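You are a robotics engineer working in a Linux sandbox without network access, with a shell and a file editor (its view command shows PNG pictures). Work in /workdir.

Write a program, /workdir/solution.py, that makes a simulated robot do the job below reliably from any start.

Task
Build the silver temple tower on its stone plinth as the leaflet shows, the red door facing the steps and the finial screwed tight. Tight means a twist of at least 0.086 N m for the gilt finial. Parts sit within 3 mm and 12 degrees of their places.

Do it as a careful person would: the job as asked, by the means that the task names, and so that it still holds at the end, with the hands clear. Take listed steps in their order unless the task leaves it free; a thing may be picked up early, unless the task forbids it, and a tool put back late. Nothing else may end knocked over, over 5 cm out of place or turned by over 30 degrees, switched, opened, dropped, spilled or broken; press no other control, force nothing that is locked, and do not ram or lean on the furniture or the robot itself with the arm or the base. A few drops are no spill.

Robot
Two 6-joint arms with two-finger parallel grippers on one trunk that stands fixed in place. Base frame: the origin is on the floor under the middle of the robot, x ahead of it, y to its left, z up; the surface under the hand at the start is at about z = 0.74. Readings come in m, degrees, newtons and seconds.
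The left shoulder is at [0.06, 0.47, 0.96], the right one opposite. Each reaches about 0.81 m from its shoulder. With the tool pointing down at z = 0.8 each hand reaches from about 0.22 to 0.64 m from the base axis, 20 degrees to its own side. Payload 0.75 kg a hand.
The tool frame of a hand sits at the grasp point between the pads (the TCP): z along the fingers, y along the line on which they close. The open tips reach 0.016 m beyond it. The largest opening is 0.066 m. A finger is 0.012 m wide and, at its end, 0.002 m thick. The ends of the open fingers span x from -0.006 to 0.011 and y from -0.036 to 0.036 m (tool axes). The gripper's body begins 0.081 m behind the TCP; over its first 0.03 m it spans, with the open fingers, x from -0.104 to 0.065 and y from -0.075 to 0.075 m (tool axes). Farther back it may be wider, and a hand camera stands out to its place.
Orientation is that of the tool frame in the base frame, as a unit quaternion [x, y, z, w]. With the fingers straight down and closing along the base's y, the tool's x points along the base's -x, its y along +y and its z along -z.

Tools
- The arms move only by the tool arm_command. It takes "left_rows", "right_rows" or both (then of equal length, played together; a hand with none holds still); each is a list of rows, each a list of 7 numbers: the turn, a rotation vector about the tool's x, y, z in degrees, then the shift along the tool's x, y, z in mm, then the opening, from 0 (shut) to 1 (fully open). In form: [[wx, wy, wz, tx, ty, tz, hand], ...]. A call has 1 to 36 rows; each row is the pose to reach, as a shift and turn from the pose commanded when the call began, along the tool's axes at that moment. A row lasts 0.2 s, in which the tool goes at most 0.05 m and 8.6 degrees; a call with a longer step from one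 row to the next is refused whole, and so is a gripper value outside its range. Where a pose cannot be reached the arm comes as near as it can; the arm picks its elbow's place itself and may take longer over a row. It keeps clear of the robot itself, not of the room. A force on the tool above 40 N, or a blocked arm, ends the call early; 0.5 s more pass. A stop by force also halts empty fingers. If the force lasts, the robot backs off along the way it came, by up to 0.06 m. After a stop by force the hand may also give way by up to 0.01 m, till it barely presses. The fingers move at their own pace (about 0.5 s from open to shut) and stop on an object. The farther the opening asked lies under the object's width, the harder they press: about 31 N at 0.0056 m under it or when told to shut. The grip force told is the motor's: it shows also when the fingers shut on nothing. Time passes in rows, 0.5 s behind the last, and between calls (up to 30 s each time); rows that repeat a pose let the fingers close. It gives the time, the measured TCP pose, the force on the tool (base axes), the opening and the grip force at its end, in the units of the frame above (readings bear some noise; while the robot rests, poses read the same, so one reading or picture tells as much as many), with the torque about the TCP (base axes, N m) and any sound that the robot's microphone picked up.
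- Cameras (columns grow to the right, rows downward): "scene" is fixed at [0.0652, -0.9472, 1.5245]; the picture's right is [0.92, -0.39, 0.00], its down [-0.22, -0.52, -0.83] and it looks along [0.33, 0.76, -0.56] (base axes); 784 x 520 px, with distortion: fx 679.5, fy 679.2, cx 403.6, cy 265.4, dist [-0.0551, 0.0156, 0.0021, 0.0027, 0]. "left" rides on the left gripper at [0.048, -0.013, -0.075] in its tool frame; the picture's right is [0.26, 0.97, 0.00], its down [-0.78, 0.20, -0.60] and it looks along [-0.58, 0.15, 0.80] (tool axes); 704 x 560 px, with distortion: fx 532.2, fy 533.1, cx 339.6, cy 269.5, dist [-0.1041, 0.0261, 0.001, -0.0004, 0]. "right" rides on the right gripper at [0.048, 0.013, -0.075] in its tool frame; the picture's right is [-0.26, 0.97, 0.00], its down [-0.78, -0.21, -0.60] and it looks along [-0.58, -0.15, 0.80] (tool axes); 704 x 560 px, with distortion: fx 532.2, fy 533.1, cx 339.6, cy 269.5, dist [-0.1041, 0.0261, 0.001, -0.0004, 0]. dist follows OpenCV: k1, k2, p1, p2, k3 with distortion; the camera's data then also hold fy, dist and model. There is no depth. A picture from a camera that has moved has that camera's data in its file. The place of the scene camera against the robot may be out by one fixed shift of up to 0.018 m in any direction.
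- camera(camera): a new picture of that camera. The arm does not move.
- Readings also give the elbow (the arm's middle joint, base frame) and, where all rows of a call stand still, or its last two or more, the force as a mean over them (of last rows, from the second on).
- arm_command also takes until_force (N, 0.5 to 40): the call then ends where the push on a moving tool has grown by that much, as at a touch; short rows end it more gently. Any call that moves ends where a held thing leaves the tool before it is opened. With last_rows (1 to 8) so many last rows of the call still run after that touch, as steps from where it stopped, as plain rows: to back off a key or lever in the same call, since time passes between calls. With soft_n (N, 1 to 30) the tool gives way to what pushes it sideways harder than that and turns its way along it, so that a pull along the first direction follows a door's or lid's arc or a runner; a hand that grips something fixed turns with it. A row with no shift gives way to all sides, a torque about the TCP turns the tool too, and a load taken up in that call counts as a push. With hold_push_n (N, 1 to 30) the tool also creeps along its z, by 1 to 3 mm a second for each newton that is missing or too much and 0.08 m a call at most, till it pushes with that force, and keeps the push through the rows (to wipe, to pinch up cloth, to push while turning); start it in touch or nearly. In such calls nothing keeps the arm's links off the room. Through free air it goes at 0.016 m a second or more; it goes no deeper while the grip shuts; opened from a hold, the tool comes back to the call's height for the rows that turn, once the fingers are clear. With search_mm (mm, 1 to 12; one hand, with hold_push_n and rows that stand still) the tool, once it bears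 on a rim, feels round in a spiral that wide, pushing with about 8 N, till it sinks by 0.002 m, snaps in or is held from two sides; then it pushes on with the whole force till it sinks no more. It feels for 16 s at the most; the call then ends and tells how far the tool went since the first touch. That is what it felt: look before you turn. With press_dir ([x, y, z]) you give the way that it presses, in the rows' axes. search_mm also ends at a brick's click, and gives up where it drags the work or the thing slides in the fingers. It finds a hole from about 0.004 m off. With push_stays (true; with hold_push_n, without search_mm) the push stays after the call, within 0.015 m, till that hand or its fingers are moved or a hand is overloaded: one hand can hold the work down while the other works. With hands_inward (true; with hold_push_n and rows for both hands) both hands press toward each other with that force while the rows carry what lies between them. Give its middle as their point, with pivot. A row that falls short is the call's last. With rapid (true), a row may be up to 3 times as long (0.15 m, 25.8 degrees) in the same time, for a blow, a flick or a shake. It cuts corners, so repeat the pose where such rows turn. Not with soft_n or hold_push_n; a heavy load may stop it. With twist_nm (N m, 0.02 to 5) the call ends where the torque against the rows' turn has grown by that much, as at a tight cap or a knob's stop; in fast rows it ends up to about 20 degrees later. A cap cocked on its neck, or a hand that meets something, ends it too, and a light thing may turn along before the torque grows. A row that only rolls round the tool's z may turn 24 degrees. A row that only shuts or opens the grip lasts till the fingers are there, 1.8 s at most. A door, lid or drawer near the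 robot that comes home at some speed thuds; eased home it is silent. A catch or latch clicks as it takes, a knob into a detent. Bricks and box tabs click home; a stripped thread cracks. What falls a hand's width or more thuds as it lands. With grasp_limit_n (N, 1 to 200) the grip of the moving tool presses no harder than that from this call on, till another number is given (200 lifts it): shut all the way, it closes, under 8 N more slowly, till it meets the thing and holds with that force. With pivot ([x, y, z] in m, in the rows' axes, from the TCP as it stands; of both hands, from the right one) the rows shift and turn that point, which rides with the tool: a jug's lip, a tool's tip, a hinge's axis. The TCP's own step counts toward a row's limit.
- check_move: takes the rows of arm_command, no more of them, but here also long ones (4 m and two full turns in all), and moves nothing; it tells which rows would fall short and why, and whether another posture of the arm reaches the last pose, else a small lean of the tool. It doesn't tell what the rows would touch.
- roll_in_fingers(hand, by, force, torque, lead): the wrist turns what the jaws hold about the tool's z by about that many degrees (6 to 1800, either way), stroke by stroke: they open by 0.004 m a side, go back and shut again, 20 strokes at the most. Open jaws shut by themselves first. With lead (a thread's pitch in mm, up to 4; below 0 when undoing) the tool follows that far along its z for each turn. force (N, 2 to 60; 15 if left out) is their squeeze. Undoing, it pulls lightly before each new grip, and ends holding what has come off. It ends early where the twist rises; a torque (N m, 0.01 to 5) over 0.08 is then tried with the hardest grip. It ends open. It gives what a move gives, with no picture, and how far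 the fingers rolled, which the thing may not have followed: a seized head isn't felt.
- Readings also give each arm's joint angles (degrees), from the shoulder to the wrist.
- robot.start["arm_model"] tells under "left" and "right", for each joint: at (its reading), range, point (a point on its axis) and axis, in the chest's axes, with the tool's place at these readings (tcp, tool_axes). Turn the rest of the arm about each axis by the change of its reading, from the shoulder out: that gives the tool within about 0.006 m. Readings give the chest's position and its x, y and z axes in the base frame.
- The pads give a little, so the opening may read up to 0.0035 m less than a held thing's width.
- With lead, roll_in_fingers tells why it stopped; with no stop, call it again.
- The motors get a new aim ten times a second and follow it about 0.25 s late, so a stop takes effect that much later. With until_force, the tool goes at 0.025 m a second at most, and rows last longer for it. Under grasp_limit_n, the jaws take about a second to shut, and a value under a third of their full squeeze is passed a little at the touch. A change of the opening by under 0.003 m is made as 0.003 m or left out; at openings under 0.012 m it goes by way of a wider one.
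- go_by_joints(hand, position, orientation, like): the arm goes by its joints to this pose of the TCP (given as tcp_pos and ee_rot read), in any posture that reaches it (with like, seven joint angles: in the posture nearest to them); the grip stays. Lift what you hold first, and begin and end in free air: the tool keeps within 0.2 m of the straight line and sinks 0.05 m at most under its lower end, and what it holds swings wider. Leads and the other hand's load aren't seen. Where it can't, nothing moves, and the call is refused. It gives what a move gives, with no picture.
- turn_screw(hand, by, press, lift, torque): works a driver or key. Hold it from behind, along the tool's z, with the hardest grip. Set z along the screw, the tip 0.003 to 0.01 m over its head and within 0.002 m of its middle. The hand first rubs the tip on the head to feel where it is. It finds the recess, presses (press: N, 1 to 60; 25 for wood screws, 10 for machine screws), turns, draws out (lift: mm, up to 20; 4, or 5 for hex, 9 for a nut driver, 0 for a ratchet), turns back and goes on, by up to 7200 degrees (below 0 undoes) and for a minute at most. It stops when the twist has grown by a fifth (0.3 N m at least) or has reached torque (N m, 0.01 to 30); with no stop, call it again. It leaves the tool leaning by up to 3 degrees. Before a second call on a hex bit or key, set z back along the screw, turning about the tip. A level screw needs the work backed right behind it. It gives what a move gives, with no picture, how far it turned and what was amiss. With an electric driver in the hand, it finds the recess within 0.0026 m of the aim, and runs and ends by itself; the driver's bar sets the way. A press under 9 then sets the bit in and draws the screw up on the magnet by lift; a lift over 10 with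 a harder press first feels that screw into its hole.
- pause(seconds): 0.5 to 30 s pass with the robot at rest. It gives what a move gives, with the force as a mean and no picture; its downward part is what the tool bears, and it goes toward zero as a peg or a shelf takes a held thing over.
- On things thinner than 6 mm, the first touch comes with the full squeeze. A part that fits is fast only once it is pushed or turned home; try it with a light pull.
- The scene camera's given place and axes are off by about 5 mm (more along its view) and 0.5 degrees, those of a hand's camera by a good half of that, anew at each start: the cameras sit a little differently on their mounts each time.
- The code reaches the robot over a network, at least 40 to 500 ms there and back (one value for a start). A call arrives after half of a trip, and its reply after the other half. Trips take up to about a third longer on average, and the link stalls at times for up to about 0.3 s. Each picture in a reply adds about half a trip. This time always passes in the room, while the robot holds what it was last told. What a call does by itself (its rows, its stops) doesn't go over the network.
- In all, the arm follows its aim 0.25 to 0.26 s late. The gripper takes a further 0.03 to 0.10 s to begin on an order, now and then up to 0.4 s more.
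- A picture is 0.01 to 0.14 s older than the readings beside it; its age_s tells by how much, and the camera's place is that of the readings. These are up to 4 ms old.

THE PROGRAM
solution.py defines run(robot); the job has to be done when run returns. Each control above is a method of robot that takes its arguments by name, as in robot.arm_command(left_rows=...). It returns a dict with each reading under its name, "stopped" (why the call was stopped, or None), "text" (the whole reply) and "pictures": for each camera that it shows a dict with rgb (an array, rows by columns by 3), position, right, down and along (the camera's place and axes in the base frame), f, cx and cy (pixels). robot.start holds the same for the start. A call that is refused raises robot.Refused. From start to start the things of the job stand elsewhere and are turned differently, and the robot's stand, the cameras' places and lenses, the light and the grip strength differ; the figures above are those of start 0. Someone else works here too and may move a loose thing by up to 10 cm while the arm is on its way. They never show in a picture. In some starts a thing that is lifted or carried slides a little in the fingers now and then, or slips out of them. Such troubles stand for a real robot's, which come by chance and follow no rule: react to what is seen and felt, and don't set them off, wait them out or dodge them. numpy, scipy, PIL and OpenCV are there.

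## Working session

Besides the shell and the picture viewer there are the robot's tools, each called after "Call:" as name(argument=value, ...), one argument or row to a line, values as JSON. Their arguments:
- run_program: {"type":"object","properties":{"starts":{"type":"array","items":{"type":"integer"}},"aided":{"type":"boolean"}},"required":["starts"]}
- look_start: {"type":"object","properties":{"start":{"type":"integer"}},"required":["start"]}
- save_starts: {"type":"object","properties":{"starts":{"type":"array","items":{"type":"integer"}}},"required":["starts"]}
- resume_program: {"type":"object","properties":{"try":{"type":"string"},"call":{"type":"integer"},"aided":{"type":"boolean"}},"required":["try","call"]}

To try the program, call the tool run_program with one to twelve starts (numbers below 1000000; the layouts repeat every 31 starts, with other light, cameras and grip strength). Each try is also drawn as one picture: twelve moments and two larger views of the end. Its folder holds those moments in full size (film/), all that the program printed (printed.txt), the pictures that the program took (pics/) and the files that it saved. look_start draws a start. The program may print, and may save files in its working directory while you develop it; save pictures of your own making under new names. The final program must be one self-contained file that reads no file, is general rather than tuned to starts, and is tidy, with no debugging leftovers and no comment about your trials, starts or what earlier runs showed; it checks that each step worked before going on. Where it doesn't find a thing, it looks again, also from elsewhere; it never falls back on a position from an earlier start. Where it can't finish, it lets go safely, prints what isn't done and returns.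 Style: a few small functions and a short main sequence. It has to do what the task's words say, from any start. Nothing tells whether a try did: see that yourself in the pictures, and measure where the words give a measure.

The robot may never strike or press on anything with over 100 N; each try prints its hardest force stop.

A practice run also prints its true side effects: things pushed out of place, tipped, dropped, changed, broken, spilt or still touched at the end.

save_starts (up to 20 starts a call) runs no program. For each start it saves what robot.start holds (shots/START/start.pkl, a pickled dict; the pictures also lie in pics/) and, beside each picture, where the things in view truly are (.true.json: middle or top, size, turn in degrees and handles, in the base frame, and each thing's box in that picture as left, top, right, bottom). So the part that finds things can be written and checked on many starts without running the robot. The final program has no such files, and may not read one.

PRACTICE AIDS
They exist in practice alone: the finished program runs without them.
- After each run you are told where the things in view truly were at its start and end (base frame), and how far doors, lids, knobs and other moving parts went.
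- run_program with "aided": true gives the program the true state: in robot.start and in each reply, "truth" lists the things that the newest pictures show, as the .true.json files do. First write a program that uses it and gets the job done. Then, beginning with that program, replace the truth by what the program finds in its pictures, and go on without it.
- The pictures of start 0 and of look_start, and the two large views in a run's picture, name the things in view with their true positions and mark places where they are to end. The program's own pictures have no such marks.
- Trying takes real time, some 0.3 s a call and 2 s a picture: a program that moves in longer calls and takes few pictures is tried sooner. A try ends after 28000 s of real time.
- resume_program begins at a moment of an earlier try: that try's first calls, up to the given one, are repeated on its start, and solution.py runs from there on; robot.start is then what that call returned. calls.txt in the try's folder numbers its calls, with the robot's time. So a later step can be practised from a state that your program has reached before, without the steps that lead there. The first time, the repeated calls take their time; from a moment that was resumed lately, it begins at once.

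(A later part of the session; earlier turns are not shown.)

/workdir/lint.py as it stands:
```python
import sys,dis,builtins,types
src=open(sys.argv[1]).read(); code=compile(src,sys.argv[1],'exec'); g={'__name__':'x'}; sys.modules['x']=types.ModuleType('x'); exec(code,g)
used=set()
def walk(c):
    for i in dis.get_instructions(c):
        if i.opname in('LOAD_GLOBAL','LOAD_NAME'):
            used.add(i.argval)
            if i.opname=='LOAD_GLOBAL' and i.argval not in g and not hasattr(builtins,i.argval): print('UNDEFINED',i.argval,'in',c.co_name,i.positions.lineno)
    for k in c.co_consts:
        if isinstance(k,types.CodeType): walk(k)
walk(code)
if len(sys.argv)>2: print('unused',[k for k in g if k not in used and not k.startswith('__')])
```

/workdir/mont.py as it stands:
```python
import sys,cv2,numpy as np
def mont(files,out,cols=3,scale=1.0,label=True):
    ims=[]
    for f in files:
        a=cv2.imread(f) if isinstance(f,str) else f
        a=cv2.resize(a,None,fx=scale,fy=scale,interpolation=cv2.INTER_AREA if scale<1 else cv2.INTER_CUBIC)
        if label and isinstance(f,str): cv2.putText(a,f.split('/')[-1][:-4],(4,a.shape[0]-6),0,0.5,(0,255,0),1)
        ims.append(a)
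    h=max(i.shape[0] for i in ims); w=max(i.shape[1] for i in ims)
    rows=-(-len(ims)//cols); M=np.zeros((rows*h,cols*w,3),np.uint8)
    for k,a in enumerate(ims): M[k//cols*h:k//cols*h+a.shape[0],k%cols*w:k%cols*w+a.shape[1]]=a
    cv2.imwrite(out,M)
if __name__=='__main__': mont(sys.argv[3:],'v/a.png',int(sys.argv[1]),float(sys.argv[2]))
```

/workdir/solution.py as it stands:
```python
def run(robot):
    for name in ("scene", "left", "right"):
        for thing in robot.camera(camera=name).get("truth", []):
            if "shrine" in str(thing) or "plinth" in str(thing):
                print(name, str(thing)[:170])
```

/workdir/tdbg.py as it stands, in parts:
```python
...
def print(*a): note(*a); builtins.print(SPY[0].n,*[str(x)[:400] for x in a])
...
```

Call:
resume_program(
  try="041_start434",
  call=167,
)

```text
start 434: the program ran to its end; ended at 347 s after 3 calls; force stops 0; side effects: none; picture: runs/045_start434/film.png
truly, at the start (base frame, m): stone plinth middle [0.417, 0.02, 0.851], turned 99.0 degrees; silver terrace middle [0.539, 0.017, 0.747], turned -13.0 degrees; silver shrine room middle [0.292, -0.177, 0.755], turned -87.0 degrees; widest silver roof middle [0.3, 0.16, 0.748], turned -104.0 degrees; gilt spacer middle [0.257, -0.011, 0.745], turned -95.0 degrees; wide silver roof middle [0.533, -0.24, 0.748], turned -129.0 degrees; gilt spacer middle [0.534, 0.178, 0.745], turned 150.0 degrees; medium silver roof middle [0.307, 0.303, 0.748], turned -74.0 degrees; gilt spacer middle [0.29, -0.106, 0.745], turned 72.0 degrees; narrow silver roof middle [0.604, -0.133, 0.748], turned 16.0 degrees; gilt spacer middle [0.479, -0.168, 0.745], turned 140.0 degrees; narrowest silver roof middle [0.355, -0.276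, 0.748], turned 144.0 degrees; silver crown block middle [0.311, -0.044, 0.745], turned 19.0 degrees; gilt finial middle [0.467, -0.088, 0.749], turned 21.0 degrees; small brass gear middle [0.357, 0.445, 0.752], turned -90.0 degrees; steel roller middle [0.46, 0.475, 0.765], turned -2.0 degrees
truly, at the end (base frame, m): stone plinth middle [0.415, 0.07, 0.851], turned 98.0 degrees; silver terrace middle [0.407, 0.07, 0.775], turned 8.0 degrees; silver shrine room middle [0.407, 0.069, 0.797], turned 97.0 degrees; widest silver roof middle [0.3, 0.16, 0.748], turned -104.0 degrees; gilt spacer middle [0.257, -0.011, 0.745], turned -95.0 degrees; wide silver roof middle [0.533, -0.24, 0.748], turned -129.0 degrees; gilt spacer middle [0.534, 0.178, 0.745], turned 150.0 degrees; medium silver roof middle [0.307, 0.303, 0.748], turned -74.0 degrees; gilt spacer middle [0.29, -0.106, 0.745], turned 72.0 degrees; narrow silver roof middle [0.604, -0.133, 0.748], turned 16.0 degrees; gilt spacer middle [0.479, -0.168, 0.745], turned 140.0 degrees; narrowest silver roof middle [0.355, -0.276, 0.748], turned 144.0 degrees; silver crown block middle [0.311, -0.044, 0.745], turned 19.0 degrees; gilt finial middle [0.467, -0.088, 0.749], turned 21.0 degrees; knurled steel nut middle [0.272, 0.44, 0.753], turned -90.0 degrees; knurled steel nut middle [0.272, 0.495, 0.753], turned -90.0 degrees
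```

Call:
resume_program(
  try="041_start435",
  call=164,
)

```text
start 435: the program ran to its end; ended at 388 s after 3 calls; force stops 0; side effects: none; picture: runs/046_start435/film.png
truly, at the start (base frame, m): stone plinth middle [0.425, 0.028, 0.851], turned 125.0 degrees; silver terrace middle [0.483, -0.129, 0.747], turned 88.0 degrees; silver shrine room middle [0.574, 0.275, 0.755], turned 109.0 degrees; widest silver roof middle [0.408, 0.282, 0.748], turned -134.0 degrees; gilt spacer middle [0.263, 0.38, 0.745], turned -157.0 degrees; wide silver roof middle [0.34, -0.183, 0.748], turned -103.0 degrees; gilt spacer middle [0.588, 0.101, 0.745], turned -156.0 degrees; medium silver roof middle [0.48, 0.181, 0.748], turned 11.0 degrees; gilt spacer middle [0.306, 0.14, 0.745], turned 43.0 degrees; narrow silver roof middle [0.262, -0.16, 0.748], turned 177.0 degrees; gilt spacer middle [0.263, -0.013, 0.745], turned -26.0 degrees; narrowest silver roof middle [0.549, 0.176, 0.748], turned 97.0 degrees; silver crown block middle [0.314, 0.191, 0.745], turned 137.0 degrees; gilt finial middle [0.502, 0.272, 0.749], turned 53.0 degrees; yellow calico mop middle [0.325, -0.305, 0.748], turned -90.0 degrees; red polish stick middle [0.259, -0.32, 0.767], turned -100.0 degrees
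truly, at the end (base frame, m): stone plinth middle [0.387, 0.067, 0.851], turned 121.0 degrees; silver terrace middle [0.379, 0.063, 0.775], turned 121.0 degrees; silver shrine room middle [0.379, 0.062, 0.797], turned 122.0 degrees; widest silver roof middle [0.408, 0.282, 0.748], turned -134.0 degrees; gilt spacer middle [0.263, 0.38, 0.745], turned -157.0 degrees; wide silver roof middle [0.34, -0.183, 0.748], turned -103.0 degrees; gilt spacer middle [0.588, 0.101, 0.745], turned -156.0 degrees; medium silver roof middle [0.48, 0.181, 0.748], turned 11.0 degrees; gilt spacer middle [0.306, 0.14, 0.745], turned 43.0 degrees; narrow silver roof middle [0.262, -0.16, 0.748], turned 177.0 degrees; gilt spacer middle [0.263, -0.013, 0.745], turned -26.0 degrees; narrowest silver roof middle [0.549, 0.176, 0.748], turned 97.0 degrees; silver crown block middle [0.314, 0.191, 0.745], turned 137.0 degrees; gilt finial middle [0.502, 0.272, 0.749], turned 53.0 degrees; tan polish stick middle [0.259, -0.448, 0.767], turned -86.0 degrees; blue polish stick middle [0.259, -0.384, 0.767], turned -93.0 degrees
```

Call:
resume_program(
  try="041_start436",
  call=236,
)

```text
start 436: the program ran to its end; ended at 452 s after 3 calls; force stops 0; side effects: none; picture: runs/047_start436/film.png
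truly, at the start (base frame, m): stone plinth middle [0.329, 0.026, 0.851], turned -97.0 degrees; silver terrace middle [0.482, 0.073, 0.747], turned 65.0 degrees; silver shrine room middle [0.343, 0.158, 0.755], turned 60.0 degrees; widest silver roof middle [0.24, 0.266, 0.748], turned -88.0 degrees; gilt spacer middle [0.467, 0.354, 0.745], turned 137.0 degrees; wide silver roof middle [0.497, -0.055, 0.748], turned -20.0 degrees; gilt spacer middle [0.549, 0.079, 0.745], turned -80.0 degrees; medium silver roof middle [0.463, 0.205, 0.748], turned -34.0 degrees; gilt spacer middle [0.407, -0.17, 0.745], turned 123.0 degrees; narrow silver roof middle [0.392, -0.245, 0.748], turned 141.0 degrees; gilt spacer middle [0.185, 0.125, 0.745], turned 93.0 degrees; narrowest silver roof middle [0.209, 0.005, 0.748], turned 47.0 degrees; silver crown block middle [0.249, -0.265, 0.745], turned -26.0 degrees; gilt finial middle [0.235, -0.079, 0.749], turned 178.0 degrees; yellow calico mop middle [0.275, -0.355, 0.748], turned -90.0 degrees; red polish stick middle [0.209, -0.37, 0.767], turned -100.0 degrees
truly, at the end (base frame, m): stone plinth middle [0.338, 0.052, 0.851], turned -98.0 degrees; silver terrace middle [0.347, 0.05, 0.775], turned 82.0 degrees; silver shrine room middle [0.347, 0.05, 0.797], turned -98.0 degrees; widest silver roof middle [0.24, 0.266, 0.748], turned -88.0 degrees; gilt spacer middle [0.467, 0.354, 0.745], turned 137.0 degrees; wide silver roof middle [0.497, -0.055, 0.748], turned -20.0 degrees; gilt spacer middle [0.549, 0.079, 0.745], turned -80.0 degrees; medium silver roof middle [0.463, 0.205, 0.748], turned -34.0 degrees; gilt spacer middle [0.407, -0.17, 0.745], turned 123.0 degrees; narrow silver roof middle [0.392, -0.245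, 0.748], turned 141.0 degrees; gilt spacer middle [0.185, 0.125, 0.745], turned 93.0 degrees; narrowest silver roof middle [0.209, 0.005, 0.748], turned 47.0 degrees; silver crown block middle [0.249, -0.265, 0.745], turned -26.0 degrees; gilt finial middle [0.235, -0.079, 0.749], turned 178.0 degrees; red polish stick middle [0.209, -0.37, 0.767], turned -100.0 degrees; white finishing mop middle [0.275, -0.425, 0.748], turned -90.0 degrees
```

Call:
resume_program(
  try="041_start439",
  call=258,
)

```text
start 439: the program ran to its end; ended at 622 s after 3 calls; force stops 0; side effects: none; picture: runs/048_start439/film.png
truly, at the start (base frame, m): stone plinth middle [0.465, 0.051, 0.851], turned -176.0 degrees; silver terrace middle [0.609, -0.027, 0.747], turned 24.0 degrees; silver shrine room middle [0.617, 0.064, 0.755], turned -10.0 degrees; widest silver roof middle [0.623, 0.285, 0.748], turned 131.0 degrees; gilt spacer middle [0.467, -0.063, 0.745], turned 18.0 degrees; wide silver roof middle [0.537, -0.224, 0.748], turned 97.0 degrees; gilt spacer middle [0.357, 0.222, 0.745], turned -123.0 degrees; medium silver roof middle [0.295, -0.03, 0.748], turned -138.0 degrees; gilt spacer middle [0.552, -0.162, 0.745], turned 17.0 degrees; narrow silver roof middle [0.643, -0.192, 0.748], turned -128.0 degrees; gilt spacer middle [0.416, 0.257, 0.745], turned -155.0 degrees; narrowest silver roof middle [0.358, -0.152, 0.748], turned -163.0 degrees; silver crown block middle [0.444, -0.169, 0.745], turned -100.0 degrees; gilt finial middle [0.43, -0.257, 0.749], turned -53.0 degrees; knurled steel nut middle [0.322, 0.44, 0.753], turned -90.0 degrees; small brass gear middle [0.407, 0.445, 0.752], turned -90.0 degrees
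truly, at the end (base frame, m): stone plinth middle [0.365, 0.077, 0.851], turned -176.0 degrees; silver terrace middle [0.366, 0.067, 0.775], turned 95.0 degrees; silver shrine room middle [0.366, 0.067, 0.797], turned -176.0 degrees; widest silver roof middle [0.623, 0.285, 0.748], turned 131.0 degrees; gilt spacer middle [0.467, -0.063, 0.745], turned 18.0 degrees; wide silver roof middle [0.537, -0.224, 0.748], turned 97.0 degrees; gilt spacer middle [0.357, 0.222, 0.745], turned -123.0 degrees; medium silver roof middle [0.295, -0.03, 0.748], turned -138.0 degrees; gilt spacer middle [0.552, -0.162, 0.745], turned 17.0 degrees; narrow silver roof middle [0.643, -0.192, 0.748], turned -128.0 degrees; gilt spacer middle [0.416, 0.257, 0.745], turned -155.0 degrees; narrowest silver roof middle [0.358, -0.152, 0.748], turned -163.0 degrees; silver crown block middle [0.444, -0.169, 0.745], turned -100.0 degrees; gilt finial middle [0.43, -0.257, 0.749], turned -53.0 degrees; red polish stick middle [0.309, -0.42, 0.767], turned -100.0 degrees; blue polish stick middle [0.309, -0.484, 0.767], turned -93.0 degrees
```

Call:
resume_program(
  try="041_start440",
  call=233,
)

```text
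start 440: the program ran to its end; ended at 453 s after 3 calls; force stops 0; side effects: none; picture: runs/049_start440/film.png
truly, at the start (base frame, m): stone plinth middle [0.402, 0.05, 0.851], turned 172.0 degrees; silver terrace middle [0.586, -0.191, 0.747], turned -178.0 degrees; silver shrine room middle [0.526, 0.097, 0.755], turned 150.0 degrees; widest silver roof middle [0.473, 0.186, 0.748], turned 177.0 degrees; gilt spacer middle [0.534, 0.149, 0.745], turned -22.0 degrees; wide silver roof middle [0.218, 0.067, 0.748], turned -82.0 degrees; gilt spacer middle [0.359, 0.149, 0.745], turned -112.0 degrees; medium silver roof middle [0.487, 0.414, 0.748], turned 96.0 degrees; gilt spacer middle [0.474, -0.071, 0.745], turned 9.0 degrees; narrow silver roof middle [0.455, -0.155, 0.748], turned -40.0 degrees; gilt spacer middle [0.492, -0.007, 0.745], turned 169.0 degrees; narrowest silver roof middle [0.212, -0.184, 0.748], turned 169.0 degrees; silver crown block middle [0.303, 0.095, 0.745], turned 4.0 degrees; gilt finial middle [0.332, -0.055, 0.749], turned 147.0 degrees; leaflet middle [0.716, 0.18, 0.873], turned -92.0 degrees; yellow calico mop middle [0.275, -0.305, 0.748], turned -90.0 degrees
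truly, at the end (base frame, m): stone plinth middle [0.35, 0.051, 0.851], turned 173.0 degrees; silver terrace middle [0.349, 0.042, 0.775], turned -97.0 degrees; silver shrine room middle [0.349, 0.042, 0.797], turned 173.0 degrees; widest silver roof middle [0.473, 0.186, 0.748], turned 177.0 degrees; gilt spacer middle [0.534, 0.149, 0.745], turned -22.0 degrees; wide silver roof middle [0.218, 0.067, 0.748], turned -82.0 degrees; gilt spacer middle [0.359, 0.149, 0.745], turned -112.0 degrees; medium silver roof middle [0.487, 0.414, 0.748], turned 96.0 degrees; gilt spacer middle [0.474, -0.071, 0.745], turned 9.0 degrees; narrow silver roof middle [0.455, -0.155, 0.748], turned -40.0 degrees; gilt spacer middle [0.492, -0.007, 0.745], turned 169.0 degrees; narrowest silver roof middle [0.212, -0.184, 0.748], turned 169.0 degrees; silver crown block middle [0.291, 0.155, 0.745], turned 4.0 degrees; gilt finial middle [0.332, -0.055, 0.749], turned 147.0 degrees; tan polish stick middle [0.209, -0.448, 0.767], turned -86.0 degrees; blue polish stick middle [0.209, -0.384, 0.767], turned -93.0 degrees
```

```bash
cd /workdir && wc -l solution.py && cp clean_041.py solution.py && for s in 432 437 443; do cmp solution.py runs/041_start$s/solution.py && echo "same as tested ($s)"; done; python3 lint.py solution.py; python3 -c "import solution; print(solution.run)"; grep -n "note(\|truth\|imwrite\|open(\|pickle\|np.load" solution.py; sed -n 1,54p solution.py; grep -n "def roll" -A22 solution.py
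```

```text
5 solution.py
same as tested (432)
same as tested (437)
same as tested (443)
<function run at 0x7fe95a93a2a0>
"""Builds the silver temple tower: threads each part onto the plinth's rod, then screws the finial on.

Lengths are in metres, angles in degrees, poses are 4x4 matrices in the base frame. The arms'
readings are some degrees out, so each arm is first calibrated on the holes of the parts.
"""
import copy
import itertools
from contextlib import suppress
from dataclasses import dataclass, replace

import cv2
import numpy as np
from numpy.linalg import inv, norm
from scipy.optimize import least_squares, linear_sum_assignment
from scipy.spatial.transform import Rotation

UP = np.array([0, 0, 1.0])

# The arms.
UPPER_ARM, FOREARM, HAND = 0.30594, 0.3, 0.2
CRANK = 11.31  # angle by which the upper arm is offset from its joint's reading
SENSE = {"left": np.array([-1, 1, 1, -1, 1, -1]), "right": np.ones(6)}
LOWEST, HIGHEST = np.array([-60, -95, 26, -160, 15, -173]), np.array([125, 69.5, 160, 160, 123, 173])
SLACK = np.array([0.03, 0.08, 0.06, 0.12, 0.1, 0.2])  # joint steps too small to ask for
WIDEST = 0.066  # the gripper's full opening
REACH = 0.53  # how far from its shoulder a hand can stand upright over the rod
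REST = np.array([5, -35, 110, 0, 80, 0.0])
SURVEY = np.array([[30, 3, 81, 5, 73, 153], [66, 16, 69, -1, 69, 136], [-9, -5, 103, 53, 82, 76],
                   [53, 14, 79, 5, 113, 32], [30, 23, 64, 29, 111, 7], [60, 7, 76, -30, 102, -98],
                   [25, 2, 86, -27, 77, -99], [51, 17, 85, -47, 63, -119], [63, -2, 97, -33, 42, -144.0]])
# How far out the readings may be: six joints, the shoulder's shift and lean, the camera's shift and turn.
DOUBT = np.r_[1, 1, 1, 3, 1.5, 3, [0.004] * 3, 0.4, 0.4, 0.002, 0.002, 0.004, [0.25] * 3]

# The table, its map, and the plate of the robot's stand that overhangs it.
TABLE = 0.74
CELL = 0.002
TRACE = 0.0005  # map height of wood where nothing may be put; other places that the hands may pass get twice that
STAND_FRONT, STAND_BOTTOM, STAND_TOP = 0.176, 0.775, 0.833

# Seeing: the width of the parts' holes, grades of an outline's fit, and colours as weights of red, green and blue.
HOLE = 0.007
FAINT, CRISP = 0.1, 0.38
GILT, GREY, RED = np.float32([[0, 1, -1], [-1, 0, 1], [1, -2, 1]])

# Carrying: heights over the table, and tilts of the hand; on the rod it leans so that the rod passes it.
HOVER, ABOVE = 0.06, 0.24
TABLE_TILTS, ROD_TILTS, RIGHTING_TILTS = (15, 0, 30, 40, -20, 46, -48), (37, 40, 33), (42, -46)
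FINE_TILTS = sorted(range(-51, 49, 3), key=abs)

# Screwing: one stroke of the wrist, the hand's height and opening, and twists in N m.
STROKE, GRIP_HEIGHT, AJAR = 336, 0.2305, 0.038
BEARING, TIGHT = 0.04, 0.086


268:    def roll(self, joints, step):
269-        """Rolls the wrist in such steps, the other joints in the middle of their play; gives the torque against it."""
270-        rolls = np.linspace(self.aim[5], joints[5], int(abs(joints[5] - self.aim[5]) / step) + 2)
271-        others = (joints + self.play(joints).mean(0))[:5]
272-        reply = self.send(np.array([np.r_[others, roll] for roll in np.r_[rolls, rolls[-1]]]))
273-        self.goal = joints
274-        return -links(self.side, self.joints)[1][:3, 2] @ reply[f"{self.side}_wrist_torque"]
275-
276-    def dip(self, depth):
277-        """Lowers the tool by turning the shoulder alone, which at the shoulder's height leads straight down."""
278-        self.goal = self.joints + np.eye(6)[1] * np.degrees(depth / norm((self.tool() - self.root())[:2, 3]))
279-        play = self.play(self.goal)
280-        start, end = self.joints + play.mean(0), self.goal + play.mean(0)
281-        start[1], end[1] = self.joints[1] + play[1, 1], self.goal[1] + play[1, 1]
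282-        self.send(np.vstack([np.linspace(start, end, 5), [end] * 3]))
283-
284-    def rows_between(self, start, end, stride):
285-        for count in itertools.count(1):
286-            aims = np.linspace(start, end, count + 1)
287-            poses = links(self.side, aims)[1]
288-            steps = inv(poses[:-1]) @ poses[1:]
289-            turns = Rotation.from_matrix(steps[:, :3, :3]).magnitude()
290-            if norm(steps[:, :3, 3], axis=1).max() < stride and np.degrees(turns.max()) < 8.3:
```

```bash
cd /workdir && for s in $(seq 432 443); do echo "== $s"; cat runs/041_start$s/printed.txt | cut -c1-150; done; cat dbg.py | head -60; cat tdbg.py | head -40; grep -n "note(" src/k_finial.py
```

```text
== 432
Trying again, as stopped in row 6 (left hand): the held thing left the tool; the commanded pose is now the measured one.
Trying again, as the hand does not get to the crown block.
The tower is built and the finial is tight.
== 433
Trying again, as the terrace is not between the pads, which are 0 mm apart.
Trying again, as the terrace had to be dragged free.
The tower is built and the finial is tight.
== 434
Trying again, as the wide roof is not to be seen on the tower.
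Trying again, as the crown block has shifted in the fingers.
Trying again, as the crown block is not to be seen on the tower.
The tower is built and the finial is tight.
== 435
Trying again, as the wide roof is not between the pads, which are 0 mm apart.
Trying again, as the plinth is not where it should be.
The tower is built and the finial is tight.
== 436
The tower is built and the finial is tight.
== 437
Trying again, as the shrine room has shifted in the fingers.
The tower is built and the finial is tight.
== 438
Trying again, as the finial does not go onto the rod.
The tower is built and the finial is tight.
== 439
Trying again, as the shrine room is not where it should be.
The tower is built and the finial is tight.
== 440
Trying again, as the narrow roof is not to be seen on the tower.
The tower is built and the finial is tight.
== 441
Trying again, as the widest roof has been pushed back in the fingers.
Trying again, as the hand does not get to the medium roof.
Trying again, as the finial has been pushed back in the fingers.
The tower is built and the finial is tight.
== 442
Trying again, as the finial is not where it should be.
The tower is built and the finial is tight.
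== 443
The tower is built and the finial is tight.

# ======== debug layer ========
import pickle, time, traceback
np.set_printoptions(precision=4, suppress=True, linewidth=170)
LOG=[]; TAG=['']
class Spy:
    def __init__(s,r): s.r=r; s.start=r.start; s.Refused=r.Refused; s.n=0; s.truth=r.start.get('truth'); LOG.append(('start',{k:v for k,v in r.start.items() if k!='pictures'},{c:{k:v for k,v in p.items() if k!='rgb'} for c,p in (r.start.get("pictures") or {}).items()}))
    def __getattr__(s,name):
        def f(**kw):
            rep=getattr(s.r,name)(**kw); s.n+=1; s.last=rep
            if rep.get('truth'): s.truth=rep['truth']
            if rep.get('stopped'): print('  [call %d %s stopped: %s]'%(s.n,name,rep['stopped']))
            LOG.append((name,s.n,kw,{k:v for k,v in rep.items() if k!='pictures'},{c:{k:v for k,v in p.items() if k!='rgb'} for c,p in (rep.get('pictures') or {}).items()}))
            return rep
        return f
def dump(): pickle.dump(LOG,open('log.pkl','wb'))
import base64
import builtins
NOTES=open('notes.txt','w')
def note(*a): builtins.print('%4d'%SPY[0].n,*a,file=NOTES,flush=True)
def print(*a): note(*a); builtins.print(SPY[0].n,*[str(x)[:400] for x in a])
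SPY=[]; STATES={}; RESUME=None; KINDS={k.name:k for k in TOWER+[FINIAL]}
def pack(t): return t and (t.shape.name,t.pose,t.door_known)
def unpack(t): return t and Thing(KINDS[t[0]],t[1],t[2])
def checkpoint(B,extra=None):
    s={k:v for k,v in vars(B).items() if k not in('robot','arms','things','todo')}
    if B.ground is not None: s['ground']=__import__('zlib').compress(B.ground.tobytes())
    STATES[SPY[0].n]=copy.deepcopy(dict(bench=s,things=[pack(t) for t in B.things],todo=len(B.todo),extra=extra,arms=[{k:(pack(v) if k=='held' else v) for k,v in vars(a).items() if k!='robot'} for a in B.arms]))
def restore(robot,S):
    B=Bench.__new__(Bench); vars(B).update(S['bench']); B.robot=robot; B.things=[unpack(t) for t in S['things']]; B.todo=(TOWER+[FINIAL])[13-S['todo']:]; B.arms=[]
    if B.ground is not None: B.ground=np.frombuffer(__import__('zlib').decompress(B.ground),np.float32).reshape(PLANE.shape[:2]).copy()
    for d in S['arms']:
        a=Arm.__new__(Arm); vars(a).update(d); a.held=unpack(a.held); a.robot=robot; B.arms.append(a)
    return B
_advance=advance
def advance(B): checkpoint(B); _advance(B)
_run=run
def run(robot):
    robot=Spy(robot); SPY.append(robot)
    try:
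        if RESUME: S=pickle.loads(base64.b64decode(RESUME)); resumed(restore(robot,S),S['extra'])
        else: _run(robot)
    except Exception as e: print('CRASH',traceback.format_exc(limit=-3))
    finally: robot.camera(camera='scene'); dump(); pickle.dump(STATES,open('states.pkl','wb'))
19:    note('finial on stud', (between(bench.plinth @ shift(z=bench.level()), pose) * 1e3)[:3].round(1), round(quality, 2), (arm.tool()[:3, 3] - pose[:3, 3]).round(4))
39:            note('tight', np.round(twists[8:], 2), round(arm.tool()[2, 3] - TABLE, 4))
41:    note('turned', np.round(twists[8:], 2), round(arm.tool()[2, 3] - TABLE, 4))
52:    note('friction', round(friction, 3))
```

```bash
cd /workdir && cat > mish.py <<'EOF'
import glob,os,cv2,numpy as np
from mont import mont
ims=[]
for s in (432,433,435):
    d=f'runs/041_start{s}'
    calls=[l.split() for l in open(d+'/calls.txt') if l.split() and l.split()[0].isdigit()]
    fs=sorted([f for f in glob.glob(d+'/pics/*.png') if not os.path.basename(f).startswith('000')],key=lambda f:int(os.path.basename(f).split('_')[0]))
    cams=np.array([int(c[0]) for c in calls if c[-1]=='camera'])
    gaps=np.diff(cams); starts=[]
    for i in range(20,len(gaps)-6):
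        if (gaps[i:i+6]<=3).all() and gaps[i-1]>3 and (not starts or i-starts[-1]>14): starts.append(i)
    print(s,[(int(cams[i]),calls[cams[i]-1][1]) for i in starts])
    i=starts[0]
    for k in (i-4,i-3,i-2,i-1,i+1):
        a=cv2.resize(cv2.imread(fs[k]),(352,280)); cv2.putText(a,f'{s} call {cams[k]}',(4,16),0,0.6,(0,255,0),2); ims.append(a)
mont(ims,'v/a.png',5,0.9)
EOF
python3 mish.py
```

```text
432 [(237, '462.1'), (904, '1578.5')]
433 [(107, '256.3'), (171, '412.9')]
435 [(269, '610.9'), (593, '1315.0')]
```

View /workdir/v/a.png

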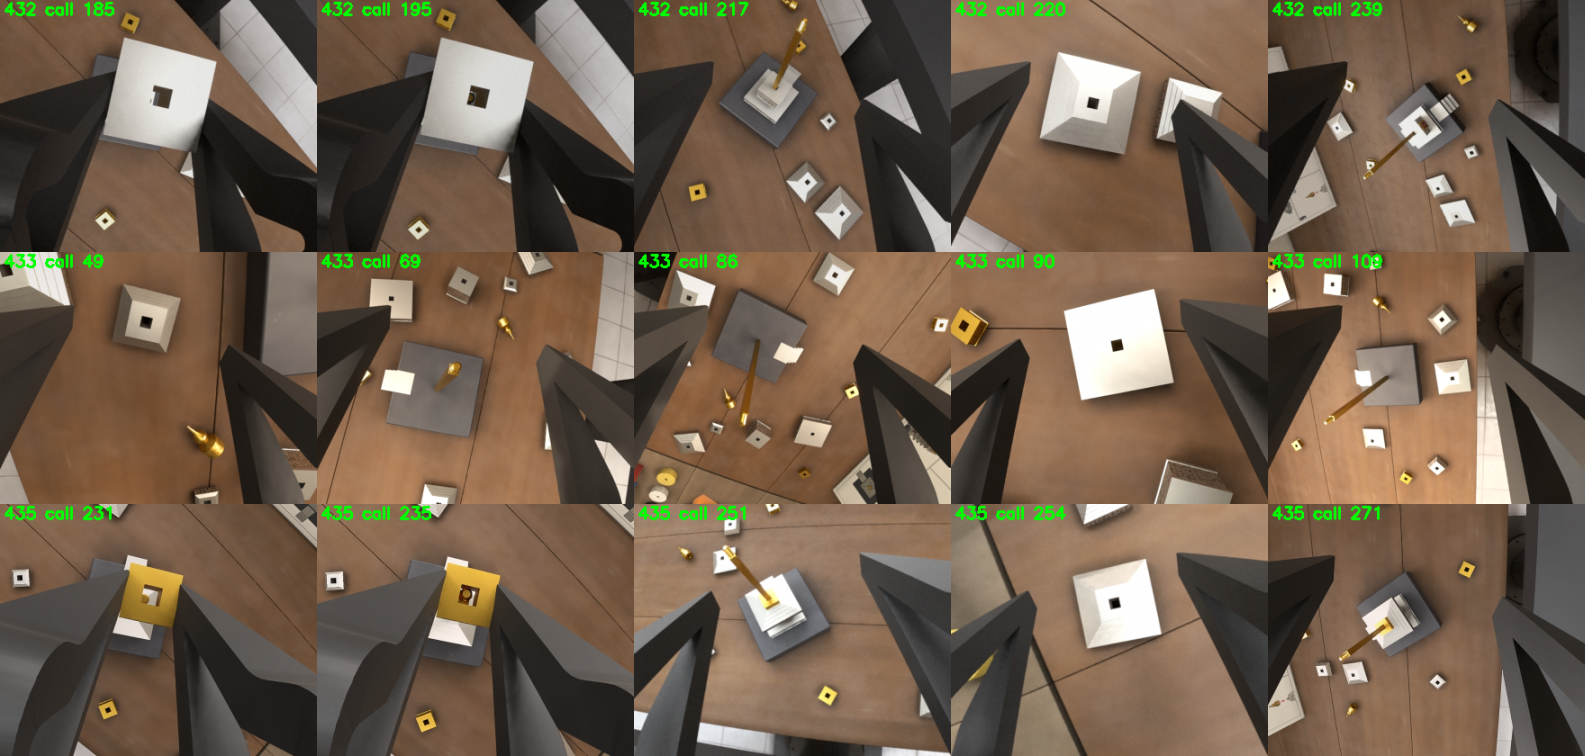

